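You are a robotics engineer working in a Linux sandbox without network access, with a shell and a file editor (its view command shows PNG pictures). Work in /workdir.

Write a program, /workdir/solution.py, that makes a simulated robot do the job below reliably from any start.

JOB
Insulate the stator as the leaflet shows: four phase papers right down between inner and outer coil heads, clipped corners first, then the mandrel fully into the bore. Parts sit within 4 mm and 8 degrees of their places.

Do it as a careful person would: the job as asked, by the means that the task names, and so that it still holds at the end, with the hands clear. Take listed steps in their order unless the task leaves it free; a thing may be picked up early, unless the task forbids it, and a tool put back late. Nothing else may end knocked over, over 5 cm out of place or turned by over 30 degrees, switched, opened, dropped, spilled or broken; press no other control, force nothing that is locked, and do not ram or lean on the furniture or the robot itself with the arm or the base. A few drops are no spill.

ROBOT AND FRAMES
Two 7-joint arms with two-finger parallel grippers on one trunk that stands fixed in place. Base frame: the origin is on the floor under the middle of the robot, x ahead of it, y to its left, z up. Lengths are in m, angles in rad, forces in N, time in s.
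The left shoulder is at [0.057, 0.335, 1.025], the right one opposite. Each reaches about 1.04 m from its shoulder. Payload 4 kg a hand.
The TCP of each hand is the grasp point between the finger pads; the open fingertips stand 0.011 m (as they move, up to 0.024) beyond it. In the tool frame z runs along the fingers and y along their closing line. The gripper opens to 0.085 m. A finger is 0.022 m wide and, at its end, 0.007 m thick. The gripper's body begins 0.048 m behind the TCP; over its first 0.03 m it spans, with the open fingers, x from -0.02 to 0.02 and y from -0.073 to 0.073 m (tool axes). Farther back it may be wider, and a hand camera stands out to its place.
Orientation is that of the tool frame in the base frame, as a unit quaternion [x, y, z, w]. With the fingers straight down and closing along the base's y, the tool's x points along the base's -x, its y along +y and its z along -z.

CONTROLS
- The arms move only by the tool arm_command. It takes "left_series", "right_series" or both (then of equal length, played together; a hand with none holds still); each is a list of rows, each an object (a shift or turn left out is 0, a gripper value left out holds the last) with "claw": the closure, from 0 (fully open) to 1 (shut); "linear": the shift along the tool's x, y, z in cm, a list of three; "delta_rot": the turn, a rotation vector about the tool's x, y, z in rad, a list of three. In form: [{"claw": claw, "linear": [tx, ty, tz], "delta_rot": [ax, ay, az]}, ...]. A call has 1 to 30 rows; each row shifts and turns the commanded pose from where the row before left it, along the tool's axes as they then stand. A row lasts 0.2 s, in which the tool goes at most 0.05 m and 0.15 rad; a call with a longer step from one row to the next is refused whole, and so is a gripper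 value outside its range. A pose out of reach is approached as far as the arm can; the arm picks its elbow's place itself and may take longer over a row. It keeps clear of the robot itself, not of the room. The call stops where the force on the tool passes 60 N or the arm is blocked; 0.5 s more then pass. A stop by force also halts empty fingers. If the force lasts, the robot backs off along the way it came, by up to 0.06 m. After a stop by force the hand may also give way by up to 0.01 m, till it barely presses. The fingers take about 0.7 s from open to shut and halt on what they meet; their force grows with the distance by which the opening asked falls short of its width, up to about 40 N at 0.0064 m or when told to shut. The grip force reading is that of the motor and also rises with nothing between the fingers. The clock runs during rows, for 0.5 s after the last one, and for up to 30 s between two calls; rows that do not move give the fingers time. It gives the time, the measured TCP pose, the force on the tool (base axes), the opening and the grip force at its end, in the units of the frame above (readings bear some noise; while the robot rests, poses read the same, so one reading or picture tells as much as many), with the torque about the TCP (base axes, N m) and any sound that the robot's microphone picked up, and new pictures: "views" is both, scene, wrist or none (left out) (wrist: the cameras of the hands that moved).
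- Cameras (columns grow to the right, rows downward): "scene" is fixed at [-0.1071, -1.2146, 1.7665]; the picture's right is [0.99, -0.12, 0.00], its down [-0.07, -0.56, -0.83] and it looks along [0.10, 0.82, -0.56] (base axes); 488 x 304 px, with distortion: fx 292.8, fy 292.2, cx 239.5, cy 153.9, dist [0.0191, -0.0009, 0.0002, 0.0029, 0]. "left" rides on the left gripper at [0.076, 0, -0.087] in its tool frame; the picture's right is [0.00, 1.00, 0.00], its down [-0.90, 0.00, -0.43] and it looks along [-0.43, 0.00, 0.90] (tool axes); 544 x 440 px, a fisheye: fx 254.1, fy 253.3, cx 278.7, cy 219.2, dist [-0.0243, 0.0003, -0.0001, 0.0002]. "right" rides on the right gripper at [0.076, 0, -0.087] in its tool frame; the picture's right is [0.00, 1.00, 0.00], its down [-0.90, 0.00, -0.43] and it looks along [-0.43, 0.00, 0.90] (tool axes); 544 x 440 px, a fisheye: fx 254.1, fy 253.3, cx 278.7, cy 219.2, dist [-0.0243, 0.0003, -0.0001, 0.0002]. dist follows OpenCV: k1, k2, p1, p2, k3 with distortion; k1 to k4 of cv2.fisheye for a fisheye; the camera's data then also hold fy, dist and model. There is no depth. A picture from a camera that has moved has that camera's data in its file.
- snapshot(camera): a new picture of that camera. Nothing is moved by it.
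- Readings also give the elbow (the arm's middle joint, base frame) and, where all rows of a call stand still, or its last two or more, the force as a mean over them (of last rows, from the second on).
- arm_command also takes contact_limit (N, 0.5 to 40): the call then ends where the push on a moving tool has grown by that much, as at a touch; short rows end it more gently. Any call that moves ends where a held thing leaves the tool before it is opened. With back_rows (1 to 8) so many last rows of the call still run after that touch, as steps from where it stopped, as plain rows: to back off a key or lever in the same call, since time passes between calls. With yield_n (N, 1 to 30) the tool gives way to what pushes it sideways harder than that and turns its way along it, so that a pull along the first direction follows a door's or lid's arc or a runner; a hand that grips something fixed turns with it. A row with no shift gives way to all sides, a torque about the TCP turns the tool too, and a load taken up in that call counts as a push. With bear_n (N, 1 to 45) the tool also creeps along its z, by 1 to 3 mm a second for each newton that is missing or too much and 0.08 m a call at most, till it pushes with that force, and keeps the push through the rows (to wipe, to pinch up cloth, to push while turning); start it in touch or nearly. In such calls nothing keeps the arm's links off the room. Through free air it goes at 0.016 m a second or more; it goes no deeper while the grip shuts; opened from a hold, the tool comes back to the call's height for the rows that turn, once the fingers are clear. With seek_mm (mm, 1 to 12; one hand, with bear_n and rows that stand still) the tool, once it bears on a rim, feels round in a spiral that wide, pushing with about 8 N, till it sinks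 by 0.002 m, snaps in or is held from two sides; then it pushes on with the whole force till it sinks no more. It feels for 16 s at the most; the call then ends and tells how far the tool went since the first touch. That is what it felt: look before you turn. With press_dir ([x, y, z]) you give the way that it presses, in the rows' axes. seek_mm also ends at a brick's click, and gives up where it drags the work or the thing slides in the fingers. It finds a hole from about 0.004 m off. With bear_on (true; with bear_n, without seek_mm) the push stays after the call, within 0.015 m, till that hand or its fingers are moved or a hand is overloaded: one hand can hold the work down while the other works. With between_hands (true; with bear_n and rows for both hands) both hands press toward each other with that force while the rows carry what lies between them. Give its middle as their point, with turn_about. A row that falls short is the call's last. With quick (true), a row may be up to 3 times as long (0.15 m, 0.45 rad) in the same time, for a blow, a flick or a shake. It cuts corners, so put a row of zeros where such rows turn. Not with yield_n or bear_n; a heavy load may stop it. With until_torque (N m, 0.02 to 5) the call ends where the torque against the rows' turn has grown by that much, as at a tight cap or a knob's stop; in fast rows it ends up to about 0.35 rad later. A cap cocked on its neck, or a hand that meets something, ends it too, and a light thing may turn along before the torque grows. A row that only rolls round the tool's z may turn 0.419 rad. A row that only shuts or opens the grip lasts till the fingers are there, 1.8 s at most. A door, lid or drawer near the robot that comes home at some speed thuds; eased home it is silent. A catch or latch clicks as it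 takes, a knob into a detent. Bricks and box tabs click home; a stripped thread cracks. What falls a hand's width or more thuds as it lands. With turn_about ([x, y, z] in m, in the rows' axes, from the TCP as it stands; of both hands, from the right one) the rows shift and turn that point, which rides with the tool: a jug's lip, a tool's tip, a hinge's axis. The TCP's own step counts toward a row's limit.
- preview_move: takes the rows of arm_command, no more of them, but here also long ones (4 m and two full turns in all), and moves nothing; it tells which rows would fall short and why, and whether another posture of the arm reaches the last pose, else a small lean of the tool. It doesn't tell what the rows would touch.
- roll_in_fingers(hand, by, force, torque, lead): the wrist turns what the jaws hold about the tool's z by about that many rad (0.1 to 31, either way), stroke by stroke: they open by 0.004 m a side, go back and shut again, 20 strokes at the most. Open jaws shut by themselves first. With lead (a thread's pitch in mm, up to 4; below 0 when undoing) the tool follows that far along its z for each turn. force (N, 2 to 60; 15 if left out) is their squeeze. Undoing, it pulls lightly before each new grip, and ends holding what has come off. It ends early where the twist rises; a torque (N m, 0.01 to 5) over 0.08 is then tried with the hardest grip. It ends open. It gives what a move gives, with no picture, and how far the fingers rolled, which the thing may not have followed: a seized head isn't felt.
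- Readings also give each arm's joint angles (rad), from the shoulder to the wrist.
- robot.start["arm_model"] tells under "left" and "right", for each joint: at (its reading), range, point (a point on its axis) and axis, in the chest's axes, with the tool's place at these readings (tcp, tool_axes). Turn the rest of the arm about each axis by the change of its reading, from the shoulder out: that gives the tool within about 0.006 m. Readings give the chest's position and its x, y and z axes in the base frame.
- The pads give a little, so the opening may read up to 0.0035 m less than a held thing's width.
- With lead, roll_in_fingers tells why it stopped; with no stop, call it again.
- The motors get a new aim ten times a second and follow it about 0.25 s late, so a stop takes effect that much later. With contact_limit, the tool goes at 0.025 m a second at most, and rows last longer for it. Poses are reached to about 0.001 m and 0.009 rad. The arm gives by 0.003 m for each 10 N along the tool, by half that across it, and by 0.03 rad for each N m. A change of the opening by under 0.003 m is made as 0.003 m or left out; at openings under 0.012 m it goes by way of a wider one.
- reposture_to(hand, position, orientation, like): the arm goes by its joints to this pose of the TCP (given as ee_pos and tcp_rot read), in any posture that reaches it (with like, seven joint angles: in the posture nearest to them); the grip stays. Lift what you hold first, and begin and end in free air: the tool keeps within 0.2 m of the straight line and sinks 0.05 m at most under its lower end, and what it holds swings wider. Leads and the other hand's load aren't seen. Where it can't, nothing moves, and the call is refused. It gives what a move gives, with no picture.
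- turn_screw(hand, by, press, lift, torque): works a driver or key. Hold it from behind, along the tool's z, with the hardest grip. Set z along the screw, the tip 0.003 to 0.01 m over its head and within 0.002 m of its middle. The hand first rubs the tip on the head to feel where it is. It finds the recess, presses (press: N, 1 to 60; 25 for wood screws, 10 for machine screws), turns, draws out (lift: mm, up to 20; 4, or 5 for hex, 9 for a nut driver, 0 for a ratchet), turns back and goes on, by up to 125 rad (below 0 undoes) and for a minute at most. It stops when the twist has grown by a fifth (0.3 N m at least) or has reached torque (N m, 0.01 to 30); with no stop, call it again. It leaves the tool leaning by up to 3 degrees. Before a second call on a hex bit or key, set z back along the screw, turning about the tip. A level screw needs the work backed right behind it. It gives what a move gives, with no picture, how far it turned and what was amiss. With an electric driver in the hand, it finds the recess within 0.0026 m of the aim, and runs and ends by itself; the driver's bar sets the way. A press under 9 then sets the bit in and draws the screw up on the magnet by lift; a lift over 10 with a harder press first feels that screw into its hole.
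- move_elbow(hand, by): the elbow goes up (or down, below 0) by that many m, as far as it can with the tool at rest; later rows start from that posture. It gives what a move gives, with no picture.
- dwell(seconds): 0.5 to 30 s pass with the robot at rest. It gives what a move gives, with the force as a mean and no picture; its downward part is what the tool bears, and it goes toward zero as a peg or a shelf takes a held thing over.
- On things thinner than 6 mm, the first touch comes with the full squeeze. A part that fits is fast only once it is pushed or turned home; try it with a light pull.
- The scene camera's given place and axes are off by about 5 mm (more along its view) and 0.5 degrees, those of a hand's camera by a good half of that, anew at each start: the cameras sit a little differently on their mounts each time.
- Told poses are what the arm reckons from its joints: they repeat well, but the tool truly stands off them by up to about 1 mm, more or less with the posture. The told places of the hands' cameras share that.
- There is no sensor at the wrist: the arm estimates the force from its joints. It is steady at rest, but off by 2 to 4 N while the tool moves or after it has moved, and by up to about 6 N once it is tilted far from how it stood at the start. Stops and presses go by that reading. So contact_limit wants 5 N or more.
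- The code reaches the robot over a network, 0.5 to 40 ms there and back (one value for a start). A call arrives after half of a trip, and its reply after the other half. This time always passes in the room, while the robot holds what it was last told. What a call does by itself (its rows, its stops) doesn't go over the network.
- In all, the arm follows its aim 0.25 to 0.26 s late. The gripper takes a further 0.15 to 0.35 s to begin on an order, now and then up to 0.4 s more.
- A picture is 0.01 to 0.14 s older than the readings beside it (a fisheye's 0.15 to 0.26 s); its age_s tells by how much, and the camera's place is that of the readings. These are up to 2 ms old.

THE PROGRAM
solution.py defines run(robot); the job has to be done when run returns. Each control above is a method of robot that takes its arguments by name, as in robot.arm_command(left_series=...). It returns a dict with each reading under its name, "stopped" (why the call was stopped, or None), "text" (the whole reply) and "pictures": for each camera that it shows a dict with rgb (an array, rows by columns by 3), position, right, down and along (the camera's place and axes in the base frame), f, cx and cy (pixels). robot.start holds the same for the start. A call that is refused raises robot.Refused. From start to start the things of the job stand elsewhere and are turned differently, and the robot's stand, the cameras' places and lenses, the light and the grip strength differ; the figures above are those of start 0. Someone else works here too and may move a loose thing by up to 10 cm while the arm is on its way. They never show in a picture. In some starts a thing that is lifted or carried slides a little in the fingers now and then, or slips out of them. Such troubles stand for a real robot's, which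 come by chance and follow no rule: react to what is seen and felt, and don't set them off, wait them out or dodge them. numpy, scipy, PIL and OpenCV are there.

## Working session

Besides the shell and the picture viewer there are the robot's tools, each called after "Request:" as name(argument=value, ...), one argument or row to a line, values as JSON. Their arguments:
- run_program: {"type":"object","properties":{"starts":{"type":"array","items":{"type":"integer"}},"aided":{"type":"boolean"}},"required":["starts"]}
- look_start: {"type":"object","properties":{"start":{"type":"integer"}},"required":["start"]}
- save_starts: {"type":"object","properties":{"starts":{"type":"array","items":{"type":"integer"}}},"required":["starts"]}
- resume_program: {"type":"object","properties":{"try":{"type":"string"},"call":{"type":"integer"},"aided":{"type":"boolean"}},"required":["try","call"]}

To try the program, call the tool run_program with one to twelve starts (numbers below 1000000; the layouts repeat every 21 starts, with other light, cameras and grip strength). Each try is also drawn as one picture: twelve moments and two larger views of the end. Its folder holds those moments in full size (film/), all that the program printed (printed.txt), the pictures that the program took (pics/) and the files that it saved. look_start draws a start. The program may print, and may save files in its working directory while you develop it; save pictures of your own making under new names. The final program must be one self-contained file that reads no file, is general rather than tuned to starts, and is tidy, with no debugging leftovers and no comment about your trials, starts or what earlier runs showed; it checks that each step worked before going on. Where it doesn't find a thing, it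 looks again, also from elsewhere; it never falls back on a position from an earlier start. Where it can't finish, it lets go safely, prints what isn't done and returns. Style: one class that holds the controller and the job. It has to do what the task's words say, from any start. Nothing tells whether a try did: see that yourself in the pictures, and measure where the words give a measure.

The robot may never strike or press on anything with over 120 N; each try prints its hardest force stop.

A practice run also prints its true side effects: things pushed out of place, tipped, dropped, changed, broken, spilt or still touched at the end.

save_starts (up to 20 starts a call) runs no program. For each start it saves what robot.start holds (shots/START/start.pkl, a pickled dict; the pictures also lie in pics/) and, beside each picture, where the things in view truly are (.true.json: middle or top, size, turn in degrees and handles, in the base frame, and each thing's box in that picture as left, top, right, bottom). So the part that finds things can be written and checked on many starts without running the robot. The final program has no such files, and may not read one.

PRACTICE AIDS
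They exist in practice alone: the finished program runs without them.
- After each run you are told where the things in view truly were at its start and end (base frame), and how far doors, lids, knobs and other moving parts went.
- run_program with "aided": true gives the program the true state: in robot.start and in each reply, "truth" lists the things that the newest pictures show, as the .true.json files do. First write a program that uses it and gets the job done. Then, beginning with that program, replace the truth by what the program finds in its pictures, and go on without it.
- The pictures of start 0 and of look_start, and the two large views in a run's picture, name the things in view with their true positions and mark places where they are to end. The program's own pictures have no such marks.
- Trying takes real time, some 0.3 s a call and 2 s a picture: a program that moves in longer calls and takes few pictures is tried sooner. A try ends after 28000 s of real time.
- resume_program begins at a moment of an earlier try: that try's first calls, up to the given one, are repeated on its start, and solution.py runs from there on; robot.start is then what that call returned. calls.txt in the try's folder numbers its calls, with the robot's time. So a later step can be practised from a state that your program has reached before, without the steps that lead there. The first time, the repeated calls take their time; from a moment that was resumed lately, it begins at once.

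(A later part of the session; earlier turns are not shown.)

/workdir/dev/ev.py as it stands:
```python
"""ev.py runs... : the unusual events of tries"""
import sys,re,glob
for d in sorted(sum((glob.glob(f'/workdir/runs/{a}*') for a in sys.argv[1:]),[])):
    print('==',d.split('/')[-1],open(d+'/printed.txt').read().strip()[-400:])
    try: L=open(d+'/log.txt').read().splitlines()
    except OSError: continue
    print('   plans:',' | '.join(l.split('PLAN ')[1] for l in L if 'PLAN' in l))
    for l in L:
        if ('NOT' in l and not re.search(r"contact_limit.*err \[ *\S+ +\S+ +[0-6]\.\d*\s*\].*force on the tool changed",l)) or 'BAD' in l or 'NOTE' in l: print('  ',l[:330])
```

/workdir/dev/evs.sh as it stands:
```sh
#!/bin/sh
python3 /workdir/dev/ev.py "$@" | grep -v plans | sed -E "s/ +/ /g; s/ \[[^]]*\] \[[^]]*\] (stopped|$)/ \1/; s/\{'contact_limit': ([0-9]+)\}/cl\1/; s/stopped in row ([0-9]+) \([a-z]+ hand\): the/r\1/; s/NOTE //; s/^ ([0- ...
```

Request:
run_program(
  starts=[63,64,65,66,67,68,69,70],
  aided=true,
)

```text
start 63: the program ran to its end; ended at 304 s after 199 calls; force stops 0; side effects: none; picture: runs/039_start63/film.png
truly, at the start (base frame, m): curved phase paper middle [0.528, 0.207, 0.77], turned -24.0 degrees; curved phase paper middle [0.565, 0.191, 0.77], turned -24.0 degrees; curved phase paper middle [0.601, 0.174, 0.77], turned -24.0 degrees; curved phase paper middle [0.638, 0.158, 0.77], turned -24.0 degrees; short stepped mandrel middle [0.641, -0.29, 0.793], turned 126.0 degrees; phase paper holder middle [0.582, 0.183, 0.752], turned -24.0 degrees
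truly, at the end (base frame, m): curved phase paper middle [0.623, -0.019, 0.864], turned 179.0 degrees; curved phase paper middle [0.67, -0.068, 0.864], turned -89.0 degrees; curved phase paper middle [0.67, 0.027, 0.864], turned 91.0 degrees; curved phase paper middle [0.717, -0.023, 0.864], turned -2.0 degrees; short stepped mandrel middle [0.669, -0.02, 0.869], turned -174.0 degrees; ball bearing middle [0.56, -0.49, 0.744], turned -90.0 degrees; ball bearing middle [0.56, -0.56, 0.744], turned -90.0 degrees; cream terminal board middle [0.61, 0.43, 0.751], turned -10.0 degrees; brown spares mailer right front ear middle [0.516, 0.62, 0.741], turned to -0.0 degrees (shut 90.0, open 0.0); preload washer middle [0.56, -0.64, 0.759], turned -90.0 degrees; brown spares mailer right inner wall middle [0.6, 0.548, 0.741], turned to 0.0 degrees (shut 90.0, open 0.0)
truly, parts that move: brown spares mailer right front ear turns from 90 (shut) to 0 (open) degrees: -0 at the start, -0 to -0 on the way, -0 at the end; brown spares mailer right inner wall turns from 90 (shut) to 0 (open) degrees: 0 at the start, 0 to 0 on the way, 0 at the end; brown spares mailer right wall top turns from 90 (shut) to 0 (open) degrees: 0 at the start, 0 to 0 on the way, 0 at the end; brown spares mailer right outer wall turns from 90 (shut) to 0 (open) degrees: -0 at the start, -0 to -0 on the way, -0 at the end
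ERR [1.0, 1.3, 3.0, 0.3] 1.1 todo [] time 304.0 calls 200

start 64: the program ran to its end; ended at 297 s after 191 calls; force stops 0; side effects: none; picture: runs/039_start64/film.png
truly, at the start (base frame, m): curved phase paper middle [0.606, 0.071, 0.77], turned -9.0 degrees; curved phase paper middle [0.646, 0.065, 0.77], turned -9.0 degrees; short stepped mandrel middle [0.746, -0.27, 0.793], turned -70.0 degrees; cream terminal board middle [0.61, 0.33, 0.751], turned -10.0 degrees; brown spares mailer right inner wall middle [0.6, 0.448, 0.741], turned to 0.0 degrees (shut 90.0, open 0.0); phase paper holder middle [0.664, 0.062, 0.752], turned -9.0 degrees; brown spares mailer right wall top middle [0.6, 0.48, 0.741], turned to 0.0 degrees (shut 90.0, open 0.0); brown spares mailer right front ear middle [0.516, 0.52, 0.741], turned to -0.0 degrees (shut 90.0, open 0.0); brown spares mailer right outer wall middle [0.6, 0.512, 0.741], turned to -0.0 degrees (shut 90.0, open 0.0)
truly, at the end (base frame, m): curved phase paper middle [0.673, -0.168, 0.864], turned -87.0 degrees; curved phase paper middle [0.623, -0.122, 0.864], turned -180.0 degrees; curved phase paper middle [0.669, -0.074, 0.864], turned 91.0 degrees; curved phase paper middle [0.717, -0.12, 0.864], turned 1.0 degrees; short stepped mandrel middle [0.67, -0.12, 0.869], turned -54.0 degrees; brown spares mailer right front ear middle [0.516, 0.52, 0.741], turned to -0.0 degrees (shut 90.0, open 0.0); brown spares mailer right inner wall middle [0.6, 0.448, 0.741], turned to 0.0 degrees (shut 90.0, open 0.0); brown spares mailer right wall top middle [0.6, 0.48, 0.741], turned to 0.0 degrees (shut 90.0, open 0.0); brown spares mailer front wall middle [0.515, 0.63, 0.741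], turned to 0.0 degrees (shut 90.0, open 0.0); ball bearing middle [0.56, -0.59, 0.744], turned -90.0 degrees; brown spares mailer right outer wall middle [0.6, 0.512, 0.741], turned to -0.0 degrees (shut 90.0, open 0.0)
truly, parts that move: brown spares mailer right inner wall turns from 90 (shut) to 0 (open) degrees: 0 at the start, 0 to 0 on the way, 0 at the end; brown spares mailer right wall top turns from 90 (shut) to 0 (open) degrees: 0 at the start, 0 to 0 on the way, 0 at the end; brown spares mailer right front ear turns from 90 (shut) to 0 (open) degrees: -0 at the start, -0 to -0 on the way, -0 at the end; brown spares mailer right outer wall turns from 90 (shut) to 0 (open) degrees: -0 at the start, -0 to -0 on the way, -0 at the end; brown spares mailer front wall turns from 90 (shut) to 0 (open) degrees: 0 at the start, 0 to 0 on the way, 0 at the end
ERR [2.0, 3.3, 0.3, 1.2] 0.5 todo [] time 297.0 calls 192

start 65: the program ran to its end; ended at 406 s after 253 calls; force stops 0; side effects: none; picture: runs/039_start65/film.png
truly, at the start (base frame, m): curved phase paper middle [0.496, 0.19, 0.77], turned -12.0 degrees; curved phase paper middle [0.536, 0.182, 0.77], turned -12.0 degrees; curved phase paper middle [0.575, 0.173, 0.77], turned -12.0 degrees; curved phase paper middle [0.614, 0.165, 0.77], turned -12.0 degrees; short stepped mandrel middle [0.712, -0.226, 0.793], turned -76.0 degrees; phase paper holder middle [0.553, 0.178, 0.752], turned -12.0 degrees; cream terminal board middle [0.56, 0.38, 0.751], turned -10.0 degrees; brown spares mailer right inner wall middle [0.55, 0.498, 0.741], turned to 0.0 degrees (shut 90.0, open 0.0); brown spares mailer right wall top middle [0.55, 0.53, 0.741], turned to 0.0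 degrees (shut 90.0, open 0.0); brown spares mailer right outer wall middle [0.55, 0.562, 0.741], turned to -0.0 degrees (shut 90.0, open 0.0); brown spares mailer right front ear middle [0.466, 0.57, 0.741], turned to -0.0 degrees (shut 90.0, open 0.0)
truly, at the end (base frame, m): curved phase paper middle [0.573, -0.07, 0.864], turned 178.0 degrees; curved phase paper middle [0.616, -0.023, 0.864], turned 93.0 degrees; curved phase paper middle [0.621, -0.117, 0.864], turned -91.0 degrees; curved phase paper middle [0.667, -0.069, 0.864], turned 0.0 degrees; short stepped mandrel middle [0.62, -0.07, 0.869], turned -59.0 degrees; ball bearing middle [0.51, -0.54, 0.744], turned -90.0 degrees; brown spares mailer right front ear middle [0.466, 0.57, 0.741], turned to -0.0 degrees (shut 90.0, open 0.0); brown spares mailer right inner wall middle [0.55, 0.498, 0.741], turned to 0.0 degrees (shut 90.0, open 0.0); cream terminal board middle [0.56, 0.38, 0.751], turned -10.0 degrees; brown spares mailer right wall top middle [0.55, 0.53, 0.741], turned to 0.0 degrees (shut 90.0, open 0.0); ball bearing middle [0.51, -0.61, 0.744], turned -90.0 degrees; brown spares mailer right outer wall middle [0.55, 0.562, 0.741], turned to -0.0 degrees (shut 90.0, open 0.0); brass spacer middle [0.6, -0.53, 0.744], turned -90.0 degrees
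truly, parts that move: brown spares mailer right inner wall turns from 90 (shut) to 0 (open) degrees: 0 at the start, 0 to 0 on the way, 0 at the end; brown spares mailer right wall top turns from 90 (shut) to 0 (open) degrees: 0 at the start, 0 to 0 on the way, 0 at the end; brown spares mailer right outer wall turns from 90 (shut) to 0 (open) degrees: -0 at the start, -0 to -0 on the way, -0 at the end; brown spares mailer right front ear turns from 90 (shut) to 0 (open) degrees: -0 at the start, -0 to -0 on the way, -0 at the end; brown spares mailer right back ear turns from 90 (shut) to 0 (open) degrees: 0 at the start, 0 to 0 on the way, 0 at the end; brown spares mailer right lid wing turns from 90 (shut) to 0 (open) degrees: 0 at the start, 0 to 0 on the way, 0 at the end
ERR [0.3, 1.1, 1.1, 4.0] 0.5 todo [] time 405.9 calls 254

start 66: the program ran to its end; ended at 340 s after 220 calls; force stops 0; side effects: none; picture: runs/039_start66/film.png
truly, at the start (base frame, m): curved phase paper middle [0.624, 0.16, 0.77], turned 29.0 degrees; curved phase paper middle [0.659, 0.18, 0.77], turned 29.0 degrees; curved phase paper middle [0.694, 0.199, 0.77], turned 29.0 degrees; curved phase paper middle [0.728, 0.219, 0.77], turned 29.0 degrees; short stepped mandrel middle [0.543, -0.249, 0.793], turned -105.0 degrees; cream terminal board middle [0.61, 0.38, 0.751], turned -10.0 degrees; phase paper holder middle [0.675, 0.189, 0.752], turned 29.0 degrees
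truly, at the end (base frame, m): curved phase paper middle [0.67, -0.117, 0.864], turned -90.0 degrees; curved phase paper middle [0.623, -0.07, 0.864], turned 180.0 degrees; curved phase paper middle [0.67, -0.024, 0.864], turned 90.0 degrees; curved phase paper middle [0.718, -0.071, 0.864], turned 0.0 degrees; short stepped mandrel middle [0.669, -0.07, 0.869], turned -142.0 degrees; brown spares mailer right front ear middle [0.516, 0.57, 0.741], turned to -0.0 degrees (shut 90.0, open 0.0); ball bearing middle [0.56, -0.54, 0.744], turned -90.0 degrees; brown spares mailer right inner wall middle [0.6, 0.498, 0.741], turned to 0.0 degrees (shut 90.0, open 0.0); cream terminal board middle [0.61, 0.38, 0.751], turned -10.0 degrees; ball bearing middle [0.56, -0.61, 0.744], turned -90.0 degrees; brown spares mailer right wall top middle [0.6, 0.53, 0.741], turned to 0.0 degrees (shut 90.0, open 0.0)
truly, parts that move: brown spares mailer right front ear turns from 90 (shut) to 0 (open) degrees: -0 at the start, -0 to -0 on the way, -0 at the end; brown spares mailer right inner wall turns from 90 (shut) to 0 (open) degrees: 0 at the start, 0 to 0 on the way, 0 at the end; brown spares mailer right wall top turns from 90 (shut) to 0 (open) degrees: 0 at the start, 0 to 0 on the way, 0 at the end; brown spares mailer right outer wall turns from 90 (shut) to 0 (open) degrees: -0 at the start, -0 to -0 on the way, -0 at the end; brown spares mailer right back ear turns from 90 (shut) to 0 (open) degrees: 0 at the start, 0 to 0 on the way, 0 at the end; brown spares mailer right lid wing turns from 90 (shut) to 0 (open) degrees: 0 at the start, 0 to 0 on the way, 0 at the end
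ERR [0.3, 0.3, 1.6, 0.7] 1.1 todo [] time 340.4 calls 221

start 67: the program ran to its end; ended at 290 s after 185 calls; force stops 0; side effects: none; picture: runs/039_start67/film.png
truly, at the start (base frame, m): curved phase paper middle [0.538, 0.212, 0.77], turned 11.0 degrees; curved phase paper middle [0.578, 0.219, 0.77], turned 11.0 degrees; curved phase paper middle [0.617, 0.227, 0.77], turned 11.0 degrees; curved phase paper middle [0.656, 0.234, 0.77], turned 11.0 degrees; short stepped mandrel middle [0.747, -0.201, 0.793], turned -173.0 degrees; phase paper holder middle [0.596, 0.223, 0.752], turned 11.0 degrees; cream terminal board middle [0.66, 0.48, 0.751], turned -10.0 degrees
truly, at the end (base frame, m): curved phase paper middle [0.721, 0.077, 0.864], turned 89.0 degrees; curved phase paper middle [0.672, 0.03, 0.864], turned 179.0 degrees; curved phase paper middle [0.719, -0.017, 0.864], turned -91.0 degrees; curved phase paper middle [0.767, 0.029, 0.864], turned 0.0 degrees; short stepped mandrel middle [0.72, 0.03, 0.869], turned -119.0 degrees; ball bearing middle [0.61, -0.44, 0.744], turned -90.0 degrees; ball bearing middle [0.61, -0.51, 0.744], turned -90.0 degrees; preload washer middle [0.61, -0.59, 0.759], turned -90.0 degrees
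truly, parts that move: brown spares mailer right inner wall turns from 90 (shut) to 0 (open) degrees: 0 at the start, 0 to 0 on the way, 0 at the end; brown spares mailer right wall top turns from 90 (shut) to 0 (open) degrees: 0 at the start, 0 to 0 on the way, 0 at the end; brown spares mailer right outer wall turns from 90 (shut) to 0 (open) degrees: -0 at the start, -0 to -0 on the way, -0 at the end; brown spares mailer right front ear turns from 90 (shut) to 0 (open) degrees: -0 at the start, -0 to -0 on the way, -0 at the end
ERR [1.3, 1.0, 1.0, 1.0] 0.5 todo [] time 290.2 calls 186

start 68: the program ran to its end; ended at 701 s after 494 calls; force stops 0; side effects: none; picture: runs/039_start68/film.png
truly, at the start (base frame, m): curved phase paper middle [0.514, 0.231, 0.77], turned -15.0 degrees; curved phase paper middle [0.553, 0.221, 0.77], turned -15.0 degrees; curved phase paper middle [0.591, 0.211, 0.77], turned -15.0 degrees; curved phase paper middle [0.63, 0.2, 0.77], turned -15.0 degrees; short stepped mandrel middle [0.552, -0.197, 0.793], turned -60.0 degrees; phase paper holder middle [0.57, 0.216, 0.752], turned -15.0 degrees; cream terminal board middle [0.61, 0.48, 0.751], turned -10.0 degrees
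truly, at the end (base frame, m): curved phase paper middle [0.622, 0.03, 0.864], turned 179.0 degrees; curved phase paper middle [0.669, -0.017, 0.864], turned -89.0 degrees; curved phase paper middle [0.67, 0.077, 0.864], turned 89.0 degrees; curved phase paper middle [0.717, 0.031, 0.864], turned 2.0 degrees; short stepped mandrel middle [0.669, 0.03, 0.869], turned -45.0 degrees; ball bearing middle [0.56, -0.44, 0.744], turned -90.0 degrees; ball bearing middle [0.56, -0.51, 0.744], turned -90.0 degrees; preload washer middle [0.56, -0.59, 0.759], turned -90.0 degrees; washer rest middle [0.56, -0.59, 0.749], turned -90.0 degrees; cream terminal board middle [0.61, 0.48, 0.751], turned -10.0 degrees
truly, parts that move: brown spares mailer right inner wall turns from 90 (shut) to 0 (open) degrees: 0 at the start, 0 to 0 on the way, 0 at the end; brown spares mailer right wall top turns from 90 (shut) to 0 (open) degrees: 0 at the start, 0 to 0 on the way, 0 at the end
ERR [1.3, 1.0, 1.1, 0.3] 1.1 todo [] time 700.7 calls 495

start 69: the program ran to its end; ended at 304 s after 194 calls; force stops 0; side effects: none; picture: runs/039_start69/film.png
truly, at the start (base frame, m): curved phase paper middle [0.583, 0.192, 0.77], turned 16.0 degrees; curved phase paper middle [0.622, 0.202, 0.77], turned 16.0 degrees; curved phase paper middle [0.66, 0.213, 0.77], turned 16.0 degrees; curved phase paper middle [0.699, 0.224, 0.77], turned 16.0 degrees; short stepped mandrel middle [0.657, -0.152, 0.793], turned -78.0 degrees; cream terminal board middle [0.61, 0.48, 0.751], turned -10.0 degrees; phase paper holder middle [0.64, 0.207, 0.752], turned 16.0 degrees; brown spares mailer right inner wall middle [0.6, 0.598, 0.741], turned to 0.0 degrees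 (shut 90.0, open 0.0); brown spares mailer right wall top middle [0.6, 0.63, 0.741], turned to 0.0 degrees (shut 90.0, open 0.0); brown spares mailer right front ear middle [0.516, 0.67, 0.741], turned to -0.0 degrees (shut 90.0, open 0.0); brown spares mailer right outer wall middle [0.6, 0.662, 0.741], turned to -0.0 degrees (shut 90.0, open 0.0)
truly, at the end (base frame, m): curved phase paper middle [0.671, 0.076, 0.864], turned 89.0 degrees; curved phase paper middle [0.717, 0.03, 0.864], turned 3.0 degrees; curved phase paper middle [0.623, 0.031, 0.864], turned 180.0 degrees; curved phase paper middle [0.671, -0.018, 0.864], turned -89.0 degrees; short stepped mandrel middle [0.669, 0.03, 0.869], turned -66.0 degrees; ball bearing middle [0.56, -0.44, 0.744], turned -90.0 degrees; ball bearing middle [0.56, -0.51, 0.744], turned -90.0 degrees; preload washer middle [0.56, -0.59, 0.759], turned -90.0 degrees; cream terminal board middle [0.61, 0.48, 0.751], turned -10.0 degrees; washer rest middle [0.56, -0.59, 0.749], turned -90.0 degrees
truly, parts that move: brown spares mailer right inner wall turns from 90 (shut) to 0 (open) degrees: 0 at the start, 0 to 0 on the way, 0 at the end; brown spares mailer right wall top turns from 90 (shut) to 0 (open) degrees: 0 at the start, 0 to 0 on the way, 0 at the end; brown spares mailer right front ear turns from 90 (shut) to 0 (open) degrees: -0 at the start, -0 to -0 on the way, -0 at the end; brown spares mailer right outer wall turns from 90 (shut) to 0 (open) degrees: -0 at the start, -0 to -0 on the way, -0 at the end
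ERR [1.0, 1.6, 0.3, 1.2] 1.1 todo [] time 304.2 calls 195

start 70: the program ran to its end; ended at 297 s after 188 calls; force stops 0; side effects: none; picture: runs/039_start70/film.png
truly, at the start (base frame, m): curved phase paper middle [0.5, 0.022, 0.77], turned 19.0 degrees; curved phase paper middle [0.538, 0.035, 0.77], turned 19.0 degrees; curved phase paper middle [0.575, 0.048, 0.77], turned 19.0 degrees; curved phase paper middle [0.613, 0.061, 0.77], turned 19.0 degrees; short stepped mandrel middle [0.558, -0.345, 0.793], turned -78.0 degrees; phase paper holder middle [0.555, 0.041, 0.752], turned 19.0 degrees
truly, at the end (base frame, m): curved phase paper middle [0.716, -0.121, 0.864], turned -1.0 degrees; curved phase paper middle [0.67, -0.167, 0.864], turned -92.0 degrees; curved phase paper middle [0.672, -0.073, 0.864], turned 90.0 degrees; curved phase paper middle [0.623, -0.121, 0.864], turned -179.0 degrees; short stepped mandrel middle [0.67, -0.12, 0.869], turned -16.0 degrees; brown spares mailer right front ear middle [0.516, 0.52, 0.741], turned to -0.0 degrees (shut 90.0, open 0.0); brown spares mailer right inner wall middle [0.6, 0.448, 0.741], turned to 0.0 degrees (shut 90.0, open 0.0); ball bearing middle [0.56, -0.59, 0.744], turned -90.0 degrees; brown spares mailer right wall top middle [0.6, 0.48, 0.741], turned to 0.0 degrees (shut 90.0, open 0.0); brown spares mailer front wall middle [0.515, 0.63, 0.741], turned to 0.0 degrees (shut 90.0, open 0.0); brown spares mailer right outer wall middle [0.6, 0.512, 0.741], turned to -0.0 degrees (shut 90.0, open 0.0)
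truly, parts that move: brown spares mailer right front ear turns from 90 (shut) to 0 (open) degrees: -0 at the start, -0 to -0 on the way, -0 at the end; brown spares mailer right inner wall turns from 90 (shut) to 0 (open) degrees: 0 at the start, 0 to 0 on the way, 0 at the end; brown spares mailer right wall top turns from 90 (shut) to 0 (open) degrees: 0 at the start, 0 to 0 on the way, 0 at the end; brown spares mailer right outer wall turns from 90 (shut) to 0 (open) degrees: -0 at the start, -0 to -0 on the way, -0 at the end; brown spares mailer front wall turns from 90 (shut) to 0 (open) degrees: 0 at the start, 0 to 0 on the way, 0 at the end
ERR [1.1, 0.3, 1.2, 2.0] 0.5 todo [] time 297.0 calls 189
```

```bash
cd /workdir && ls && ls dev src && dev/evs.sh 039 | cut -c1-220 | head -150
```

```text
__pycache__
build.sh
dev
pics
runs
shots
solution.py
src
start0
dev:
ba.py
base.py
cases.pkl
col.py
drops.pkl
e0.npy
e1.py
e10.py
e11.py
e12.py
e13.py
e14.py
e15.py
e16.py
e2.py
e3.py
e4.py
e5.py
e6.py
e7.py
e8.py
e9.py
ed.py
ev.py
evs.sh
gap.pkl
holder.pkl
j.py
layouts.pkl
lg.sh
lib.py
mont.py
rect.py
sfit.py
show.py
slid.py
slides.sh
src_v1
src_v2
src_v3
src_v4
t1.py
t10.py
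t11.py
t12.py
t13.py
t14.py
t15.py
t16.py
t17.py
t18.py
t19.py
t2.py
t20.py
t21.py
t22.py
t23.py
t24.py
t3.py
t4.py
t5.py
t6.py
t7.py
t8.py
t9.py
tri.py
where.py
wrap.py
x_arch.py
x_deep.py
x_drop.py
x_edge.py
x_fric.py
x_lay.py
x_mdrop.py
x_par.py
x_post.py
x_res.py
x_scoop.py
x_stray.py

src:
a_head.py
b_motion.py
c_vision.py
d_job.py
== 039_start63 ERR [1.0, 1.3, 3.0, 0.3] 1.1 todo [] time 304.0 calls 200
192 play right 20 cl14 NOT [ 0.669 -0.02 0.9 ] err [0.8 0.2 7.2] 0.002 [-1.9, -2.4, 4.1] 0.0416 
194 play right 5 NOT [ 0.67 -0.02 0.947] err [-0.8 0.3 -6.5] 0.003 [-1.9, 0.3, -1.2] 0.0602 
== 039_start64 ERR [2.0, 3.3, 0.3, 1.2] 0.5 todo [] time 297.0 calls 192
74 grip off [-9. -2. 20.] lean 20 tip 36.4
184 play right 20 cl14 NOT [ 0.668 -0.12 0.9 ] err [1.5 0.3 7.6] 0.006 [-2.2, 1.6, 1.6] 0.0419 r20 touch
== 039_start65 ERR [0.3, 1.1, 1.1, 4.0] 0.5 todo [] time 405.9 calls 254
30 play left 34 NOT [ 0.573 -0.067 0.96 ] err [-14.9 98.4 -0.1] 1.2 [2.0, 2.3, 0.8] 0.0 r23 held thing left the tool
43 inspect failed near 0
171 stray [0.5244 0.0191 0.7441] up [-1. 0.04 0. ] yaw -175
171 scoop 2.1 left tip [45. 22. 26.] dir [ 0.3 -0.7 -0.6] serve 0
245 play right 20 cl14 NOT [ 0.619 -0.071 0.901] err [1.2 0.7 6.7] 0.009 [-1.2, -3.1, 6.8] 0.0419 
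247 play right 5 NOT [ 0.62 -0.07 0.947] err [-0.2 -0.2 -6.1] 0.007 [-1.2, -1.7, -0.9] 0.0604 
== 039_start66 ERR [0.3, 0.3, 1.6, 0.7] 1.1 todo [] time 340.4 calls 221
77 play left 5 NOT [0.627 0.146 0.823] err [0.3 0.4 0.7] 0.001 [1.8, 2.8, -2.2] 0.0 r5 held thing left the tool
90 inspect failed right 0
213 play right 20 cl14 NOT [ 0.667 -0.072 0.9 ] err [1.6 1.2 7.3] 0.004 [-1.3, 0.2, 5.4] 0.0419 
215 play right 5 NOT [ 0.668 -0.07 0.947] err [-0.9 -1. -7.1] 0.002 [-0.1, 0.6, 0.1] 0.0605 
== 039_start67 ERR [1.3, 1.0, 1.0, 1.0] 0.5 todo [] time 290.2 calls 186
126 grip off [-6. 1. 21.] lean 19 tip 37.5
178 play right 20 cl14 NOT [0.719 0.03 0.9 ] err [1.1 1. 7.4] 0.005 [-1.1, 1.3, 5.2] 0.0417 
180 play right 5 NOT [0.721 0.031 0.947] err [-0.6 -0.5 -6.7] 0.006 [-1.1, 0.2, 0.5] 0.06 
== 039_start68 ERR [1.3, 1.0, 1.1, 0.3] 1.1 todo [] time 700.7 calls 495
40 grip off [ 4. -0. 2.] lean 19 tip 14.7
128 inspect failed far 1
175 inspect failed far 1
219 inspect failed far 1
258 inspect failed far 1
297 inspect failed far 1
344 inspect failed far 1
361 grip off [-2. 1. 12.] lean 22 tip 35.0
388 inspect failed far 1
487 play left 20 cl14 NOT [0.671 0.028 0.901] err [ 0.8 -0.5 6.9] 0.006 [-1.8, 0.4, 4.3] 0.0422 
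== 039_start69 ERR [1.0, 1.6, 0.3, 1.2] 1.1 todo [] time 304.2 calls 195
187 play right 20 cl14 NOT [0.669 0.03 0.9 ] err [0.9 0.5 6.7] 0.006 [-0.1, -1.0, 4.0] 0.0415 
189 play right 5 NOT [0.67 0.031 0.947] err [-1.2 0.2 -6. ] 0.0 [0.3, -0.1, -1.3] 0.06 
== 039_start70 ERR [1.1, 0.3, 1.2, 2.0] 0.5 todo [] time 297.0 calls 189
58 unwind right [ 0.61 -0.27 1. ] [0.6 1.1 1.6] [-0.8 1. -1.6 1.4 0.8 1.2 0.6] -> [-0.3 0.5 -0.1 1.5 -0.5 1.1 1.5] [0.001 0.005]
111 grip off [0. 0. 3.] lean 23 tip 18.1
181 play right 20 cl14 NOT [ 0.669 -0.122 0.904] err [1.5 0.8 7.7] 0.007 [-2.0, -1.5, 6.9] 0.0421 
183 play right 4 NOT [ 0.671 -0.121 0.951] err [-0.7 -1. -7.7] 0.0 [-1.1, -0.7, -1.5] 0.0605 
```

```bash
cd /workdir && cat src/a_head.py src/b_motion.py
```

```text
"""Insulate a stator: four phase papers between the coil heads, then the mandrel into the bore.

Poses are 4 x 4 matrices in the base frame. A paper's frame lies at its centre of curvature, level
with its lower edge, with x through its middle. The mandrel's frame lies in the middle of its foot.
The stator's frame lies on the floor under its axis, with x through the gap opposite a clamp.
"""
import contextlib
import itertools
from types import SimpleNamespace

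import cv2
import numpy as np
from numpy.linalg import inv, norm
from scipy.ndimage import gaussian_filter1d
from scipy.spatial.transform import Rotation

HANDS = ("left", "right")
OTHER = {"left": "right", "right": "left"}
UP = np.array([0.0, 0.0, 1.0])

# The arm and the hand.
UPPER_ARM, FOREARM, WRIST_TO_TCP = 0.421, 0.314, 0.3095
REACH = 0.722
EASY_JOINTS = [0.0, 0.0, 0.0, 1.6, 0.0, 1.5]
FINGER_WIDTH, FINGER_TIP = 0.022, 0.0236
CAMERA = np.array([0.076, 0.0, -0.087])
HAND_BALLS = np.array([[0, 0, 0.005, 0.02], [0, 0.025, -0.045, 0.03], [0, -0.025, -0.045, 0.03],
                       [0, 0, -0.09, 0.048], [0, 0, -0.14, 0.05], [0, 0, -0.2, 0.05],
                       [0.085, 0, -0.1, 0.025], [-0.055, 0, -0.105, 0.028]])
FINGER_BALLS = ((0, 0, 0), (0.007, 0, 0), (0.008, 0.01, 0), (0.01, 0.022, 0), (0.01, 0.036, 0.003),
                (0.027, 0.051, 0.007), (0.042, 0.072, 0.008), (0.055, 0.095, 0.009))
PINCH_WIDTH, PINCH_DEPTH, HOVER = 0.02, 0.021, 0.03
SCOOP_DEPTH, SCOOP_PRESS = 0.011, 0.002

# The parts: heights above the floor, radii and sizes.
BENCH, PLATE_TOP, CLAMP_TOP, CORE_TOP, COIL_TOP = 0.74, 0.752, 0.775, 0.846, 0.866
PLATE_RADIUS, CORE_RADIUS, BORE_RADIUS = 0.097, 0.066, 0.040
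BENCH_EDGE, LEAFLET_FOOT = -0.23, 0.16
PAPER_RADIUS, PAPER_HEIGHT, PAPER_SPAN, PAPER_CLIP = 0.05, 0.036, np.radians(30), 0.006
PAPER_MIDDLE = np.array([[1, 0, 0, 0.0467], [0, 1, 0, 0], [0, 0, 1, PAPER_HEIGHT / 2], [0, 0, 0, 1]])
HOLDER_TOP, RIB_TOP, HOLDER_HALF = 0.752, 0.764, (0.082, 0.04)
HOLDER_SLOTS = -0.1055 + 0.04 * np.arange(4)
MANDREL_STEPS = ((0.039, 0.0, 0.05), (0.046, 0.05, 0.063), (0.0215, 0.063, 0.107))
MANDREL_SEAT, MANDREL_KNOB = COIL_TOP - 0.05, 0.091
# The near gap comes first: it is the hardest to serve with a paper that has been taken up from the bench.
GAPS = {"near": np.pi, "right": -np.pi / 2, "far": 0.0, "left": np.pi / 2}
# What it is worth, in units of the arm's strain, not to lay a fallen paper down for a second grip.
REGRIP_COST = 12

# Mixes of red, green and blue in which a part stands out from what lies behind it.
PAPER_MIX, WOOD_MIX, CREAM_MIX = (-0.55, 0, 1), (1, -0.5, -0.5), (0, 1, -0.7)
GREY_MIX, COPPER_MIX, YELLOW_MIX = (1 / 3, 1 / 3, 1 / 3), (1, -1, 0), (0, 1, -1)


class StatorJob:
    """The controller of both arms and the job itself."""

    def __init__(self, robot):
        self.robot = robot
        self.state = robot.start
        self.aim = {hand: self.pose(hand) for hand in HANDS}
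        chest = np.array(self.state["chest position"])
        self.shoulder = {hand: chest + self.state["arm_model"][hand]["point"][1] for hand in HANDS}
        self.active = None
        self.parked = set()
        # What is believed of the stator (x, y, yaw) and of both cameras' mounts, and how firmly.
        self.belief = np.zeros(15)
        self.firmness = np.diag(np.r_[1, 1, 1, np.tile([0.002] * 3 + [0.005] * 3, 2)] ** -2.0)
        # The colour of the stator's grey plate in each camera that has been calibrated.
        self.grey = {}
        self.holder = None
        self.mandrel = None
        # Standing papers' poses, the places where one was seen but none stood, and those where one may lie.
        self.papers = []
        self.mistaken = []
        self.strays = []
        # The places and directions from which the fingers came at a fallen paper in vain.
        self.misses = []
        self.taken_at = None
        self.todo = list(GAPS) + ["mandrel"]

    # ---------------------------------------------------------------- geometry

    @staticmethod
    def frame(shift=(0, 0, 0), turn=(0, 0, 0)):
        """The pose with this position and rotation vector."""
        pose = np.eye(4)
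        pose[:3, :3] = cv2.Rodrigues(np.array(turn, float))[0]
        pose[:3, 3] = shift
        return pose

    @classmethod
    def upright(cls, x, y, z, yaw=0.0):
        return cls.frame((x, y, z), (0, 0, yaw))

    @classmethod
    def raised(cls, pose, height):
        return cls.frame(height * UP) @ pose

    @classmethod
    def fingers_down(cls, heading, lean=0.0):
        """Tool axes with the camera looking toward heading and the wrist leaning that way."""
        return cls.frame(turn=heading * UP) @ cls.frame(turn=(0, np.pi + lean, 0))

    @staticmethod
    def placed(pose, points):
        return np.asarray(points, float) @ pose[:3, :3].T + pose[:3, 3]

    @staticmethod
    def polar(radius, angle, z):
        return np.stack(np.broadcast_arrays(radius * np.cos(angle), radius * np.sin(angle), z), -1)

    @staticmethod
    def turn_of(pose):
        return Rotation.from_matrix(pose[:3, :3]).as_rotvec()

    @classmethod
    def apart(cls, first, second):
        """The distance and the angle between two poses."""
        step = inv(first) @ second
        return norm(step[:3, 3]), norm(cls.turn_of(step))

    @classmethod
    def between(cls, first, second, share):
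        step = inv(first) @ second
        return first @ cls.frame(share * step[:3, 3], share * cls.turn_of(step))

    def lying(self, place, yaw):
        """A paper that lies hollow side up at this place, its upper edge toward yaw."""
        middle = self.upright(*place[:2], self.relief(place[None], 0)[0] + 0.004, yaw)
        return middle @ self.frame(turn=(0, np.pi / 2, 0)) @ inv(PAPER_MIDDLE)

    def toppled(self, place, yaw):
        """A mandrel that lies on the rims of its foot and its collar at this place, its knob toward yaw."""
        return self.upright(*place[:2], BENCH + 0.043, yaw) @ self.frame(turn=(0, 1.36, 0)) @ self.frame(-0.045 * UP)

    @property
    def stator(self):
        return self.upright(*self.belief[:2], 0, self.belief[2])

    @property
    def bore(self):
        """The pose in which the mandrel is to end."""
        return self.upright(*self.belief[:2], MANDREL_SEAT)

    def seat(self, gap):
        """The pose in which a paper is to end."""
        return self.stator @ self.upright(0, 0, CORE_TOP, GAPS[gap])

    # ---------------------------------------------------------------- moving the arms

    def pose(self, hand):
        turn = Rotation.from_quat(self.state[hand + "_tcp_rot"]).as_rotvec()
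        return self.frame(self.state[hand + "_ee_pos"], turn)

    def posture(self, hand, tool):
        """The wrist's distance from the shoulder, its bend and its roll, with the elbow up."""
        wrist = tool[:3, 3] - WRIST_TO_TCP * tool[:3, 2] - self.shoulder[hand]
        distance = norm(wrist)
        out = wrist / distance
        up = UP - out * out[2]
        cosine = min((UPPER_ARM ** 2 + distance ** 2 - FOREARM ** 2) / (2 * UPPER_ARM * distance), 1)
        forearm = (wrist - UPPER_ARM * (cosine * out + np.sqrt(1 - cosine ** 2) * up / norm(up))) @ tool[:3, :3]
        return distance, np.arccos(forearm[2] / norm(forearm)), np.arctan2(forearm[1], forearm[0])

    def strain(self, hand, tool, rise=0.0):
        """How awkward the pose is for the arm, also so much higher; huge where it is out of reach."""
        cost = 0.0
        for height in {0.0, rise}:
            distance, bend, roll = self.posture(hand, self.raised(tool, height))
            over = np.maximum([(distance - 0.66) / 0.04, (0.46 - distance) / 0.04, (0.65 - bend) / 0.2,
                               (bend - 1.7) / 0.15, (abs(roll) - 2.1) / 0.3], 0)
            beyond = not 0.36 < distance < REACH or not 0.2 < bend < 1.95 or abs(roll) > 2.85
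            cost = max(cost, over @ over + 100 * beyond)
        return cost

    def crowding(self, tool, margin=0.0, mandrel_too=True):
        """How near the hand comes to the bench, the stator and the mandrel; huge where it is within the margin."""
        posts = [(self.stator, CORE_RADIUS + 0.002, CORE_TOP + PAPER_HEIGHT), (self.stator, PLATE_RADIUS, 0.79),
                 (self.stator, np.inf, BENCH - 0.01)]
        if mandrel_too and self.mandrel is not None:
            middle = self.mandrel @ self.frame(0.05 * UP)
            posts.append((middle, MANDREL_STEPS[1][0], middle[2, 3] + 0.057))
        balls = self.placed(tool, HAND_BALLS[:, :3])
        room = min(np.min(np.hypot(np.maximum(norm(balls[:, :2] - post[:2, 3], axis=1) - radius, 0),
                                   np.maximum(balls[:, 2] - top, 0)) - HAND_BALLS[:, 3])
                   for post, radius, top in posts) - margin
        return (max(0.03 - room, 0) / 0.012) ** 2 + 100 * (room < 0.005)

    def relief(self, points, margin):
        """The height of whatever stands on the bench within the margin of these points."""
        x, y, _ = self.placed(inv(self.stator), points).T
        radius = np.hypot(x, y) - margin
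        zones = [(radius < CORE_RADIUS, CORE_TOP + PAPER_HEIGHT), (radius < PLATE_RADIUS, PLATE_TOP),
                 ((radius < PLATE_RADIUS) & (np.cos(3 * np.arctan2(y, x)) < -0.85), CLAMP_TOP)]
        if self.holder is not None:
            u, v, _ = self.placed(inv(self.holder), points).T
            board = (abs(u) < HOLDER_HALF[0] + margin) & (abs(v) < HOLDER_HALF[1] + margin)
            off_slot = abs(u - PAPER_RADIUS + v ** 2 / (2 * PAPER_RADIUS) - HOLDER_SLOTS[:, None]).min(0)
            zones += [(board, HOLDER_TOP), (board & (abs(v) < 0.033 + margin) & (off_slot < 0.007 + margin), RIB_TOP)]
        if self.mandrel is not None:
            zones.append((norm((points - self.mandrel[:3, 3])[:, :2], axis=1) < MANDREL_STEPS[1][0] + margin,
                          self.mandrel[2, 3] + MANDREL_STEPS[2][2]))
        return np.max([np.where(inside, top, BENCH) for inside, top in zones], 0)

    def hidden(self, target, eye):
        """Whether something stands between a camera and its target."""
        points = target + np.outer(np.arange(0.05, 0.2, 0.015), (eye - target) / norm(eye - target))
        return np.any(self.relief(points, 0.012) > points[:, 2])

    def headroom(self, tool, width=PINCH_WIDTH):
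        """How far the hand, opened so wide, could sink before it touched anything."""
        fingers = [(x, side * (width / 2 + out), FINGER_TIP - back, radius) for out, back, radius in FINGER_BALLS
                   for side in (1, -1) for x in (-FINGER_WIDTH / 2, 0, FINGER_WIDTH / 2)]
        balls = np.r_[fingers, HAND_BALLS[3:] + (0, 0, 0, 0.003)]
        centres = self.placed(tool, balls[:, :3])
        return np.min(centres[:, 2] - balls[:, 3] - self.relief(centres, balls[:, 3] + 0.001))

    def fingertip_height(self, tool):
        return self.placed(tool, [(side * FINGER_WIDTH / 2, 0, FINGER_TIP) for side in (1, -1)])[:, 2].min()

    def homeward(self, hand, point):
        """The heading from a point toward the hand's shoulder."""
        return np.arctan2(self.shoulder[hand][1] - point[1], self.shoulder[hand][0] - point[0])

    def within_reach(self, hand, tool):
        """The pose, drawn level toward the shoulder as far as the arm needs."""
        wrist = tool[:3, 3] - WRIST_TO_TCP * tool[:3, 2] - self.shoulder[hand]
        excess = max(1 - np.sqrt(REACH ** 2 - wrist[2] ** 2) / norm(wrist[:2]), 0)
        return self.frame(-excess * wrist * (1, 1, 0)) @ tool

    def line(self, start, goal, pace):
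        distance, angle = self.apart(start, goal)
        count = int(max(distance / pace, angle / min(0.12, 10 * pace))) + 1
        return [self.between(start, goal, (row + 1) / count) for row in range(count)]

    def sweep(self, hand, start, goal, pace):
        """Poses from start to goal that turn the wrist the way that keeps it off its roll limit."""
        def parts(tool):
            axis = np.cross(-UP, tool[:3, 2])
            swing = axis / (norm(axis) + 1e-12) * np.arctan2(norm(axis), -tool[2, 2])
            level = self.frame(turn=-swing) @ tool
            return np.r_[tool[:3, 3], swing, np.arctan2(-level[1, 0], -level[0, 0])]

        def nearest(angle, wanted):
            return angle + 2 * np.pi * np.round((wanted - angle) / (2 * np.pi))

        joint = self.state[hand + "_joint angles"][6] * (1 if hand == "right" else -1)
        roll = self.posture(hand, goal)[2] - nearest(self.posture(hand, start)[2], joint)
        first = parts(start)
        change = parts(goal) - first
        change[6] = nearest(change[6], roll)
        count = int(max(norm(change[:3]) / pace, norm(change[3:]) / 0.11)) + 1
        path = [start]
        for at in first + np.outer(np.arange(1, count + 1) / count, change):
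            tool = self.within_reach(hand, self.frame(at[:3], at[3:6]) @ self.fingers_down(at[6]))
            path += self.line(path[-1], tool, 0.048)
        return path[1:]

    def play(self, hand, path, **options):
        """Run the tool through the poses; tell whether it got to the last one."""
        steps = [inv(before) @ after for before, after in zip([self.aim[hand]] + path, path)]
        rows = [{"linear": (100 * step[:3, 3]).tolist(), "delta_rot": self.turn_of(step).tolist()}
                for step in steps]
        for first in range(0, len(rows), 30):
            self.state = self.robot.arm_command(**{hand + "_series": rows[first:first + 30]}, **options)
            if self.state["stopped"]:
                break
        here = self.pose(hand)
        distance, angle = self.apart(here, path[-1])
        arrived = not self.state["stopped"] and distance < 0.006 and angle < 0.04
        self.aim[hand] = self.between(path[-1], here, 0.4) if arrived else here
        return arrived

    def move(self, hand, goal, pace=0.02, **options):
        return self.play(hand, self.line(self.aim[hand], goal, pace), **options)

    def settle(self, hand, goal):
        """A short move that is repeated until the tool stands close to its goal."""
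        for _ in range(3):
            arrived = self.move(hand, goal, 0.005)
            distance, angle = self.apart(self.pose(hand), goal)
            if not arrived or distance + 0.05 * angle < 0.001:
                break
        return arrived

    def twisted(self, hand):
        """Whether the elbow has swung far aside or the wrist has folded over."""
        joints = self.state[hand + "_joint angles"]
        return abs(joints[2]) > 1.45 or joints[5] < 0

    def cruise(self, hand, goal, level, pace):
        """Go up to the level and across at or above it; tell whether the tool is then over the goal."""
        start = self.aim[hand]
        up, over = (self.within_reach(hand, self.raised(tool, max(level - tool[2, 3], 0))) for tool in (start, goal))
        arrived = self.play(hand, self.line(start, up, pace) + [up] + self.sweep(hand, up, over, pace))
        if self.state["stopped"]:
            return False
        if not arrived or self.twisted(hand):
            self.lift(hand, 0.05, 0.02)
            self.unwind(hand, self.raised(over, 0.05))
        distance, angle = self.apart(self.aim[hand], over)
        return distance < 0.07 and angle < 0.3

    def fly(self, hand, goal, level=0.96, pace=0.04):
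        """Go over everything on the bench and down to the goal, if need be by way of the parking place."""
        above = self.cruise(hand, goal, level, pace)
        if not self.state["stopped"] and (not above or self.twisted(hand)):
            self.park(hand)
            above = self.cruise(hand, goal, level, pace)
        self.parked.discard(hand)
        return above and self.move(hand, goal, 0.03)

    def unwind(self, hand, tool):
        """Go to the pose by the joints, so that the elbow ends up and no joint is near its limit."""
        roll = self.posture(hand, tool)[2] * (1 if hand == "right" else -1)
        with contextlib.suppress(self.robot.Refused):
            self.state = self.robot.reposture_to(hand=hand, position=tool[:3, 3].tolist(), like=EASY_JOINTS + [roll],
                                                 orientation=Rotation.from_matrix(tool[:3, :3]).as_quat().tolist())
        self.aim[hand] = self.pose(hand)

    def open_to(self, hand, width):
        row = {"claw": float(np.clip(1 - width / 0.085, 0, 1))}
        self.state = self.robot.arm_command(**{hand + "_series": [row, row]})

    def lift(self, hand, height, pace=0.01):
        self.move(hand, self.within_reach(hand, self.raised(self.aim[hand], height)), pace)

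    def let_go(self, hand, width):
        self.open_to(hand, width)
        self.lift(hand, 0.04)

    def holds(self, hand, least, most):
        return least < self.state[hand + "_width"] < most and self.state[hand + "_grasp_force"] > 10

    def park(self, hand):
        """Take the hand up and out to its own side."""
        place = self.shoulder[hand] + (0.33, 0.12 * np.sign(self.shoulder[hand][1]), 0.1)
        tool = self.frame(place) @ self.fingers_down(self.homeward(hand, place))
        self.cruise(hand, tool, 0.99, 0.04)
        self.parked.add(hand)
        if np.max(np.abs(np.subtract(self.state[hand + "_joint angles"], EASY_JOINTS + [0]))) > 1:
            self.unwind(hand, tool)

    def use(self, hand):
        """Make room for this hand."""
        if OTHER[hand] not in self.parked:
            self.park(OTHER[hand])
        self.active = hand

    def vantage(self, hand, target, distance, turn, slant):
        """A pose for a picture of the target, so slanted and turned so far from the hand's easiest heading."""
        choices = []
        for lean, share, back in itertools.product(np.radians(np.arange(0, 61, 5)), (1, 0.75, 0.5, 0), (0, 0.05, 0.1)):
            tool = self.fingers_down(self.homeward(hand, target) + share * turn, lean)
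            tool[:3, 3] = target - self.placed(tool, CAMERA + (distance + back) * np.array([-0.13, 0, 0.99]))
            cost = ((lean - slant) / 0.3) ** 2 + 3 * (1 - share) + 40 * back + self.strain(hand, tool)
            tool = self.within_reach(hand, tool)
            cost += self.crowding(tool, 0.03) + 10 * self.hidden(target, self.placed(tool, CAMERA))
            choices.append((cost, tool))
        return min(choices, key=lambda choice: choice[0])[1]

    def look_at(self, hand, target, distance, turn=0.0, slant=0.35):
        self.use(hand)
        self.fly(hand, self.vantage(hand, target, distance, turn, slant), level=0.94)
        return self.look(hand)

    def watch(self, hand):
        """Bring the idle hand's camera to look at the stator from its own side."""
        turn = 0.7 if hand == "right" else -0.7
        self.fly(hand, self.vantage(hand, np.r_[self.belief[:2], COIL_TOP], 0.36, turn, 1.0))
```

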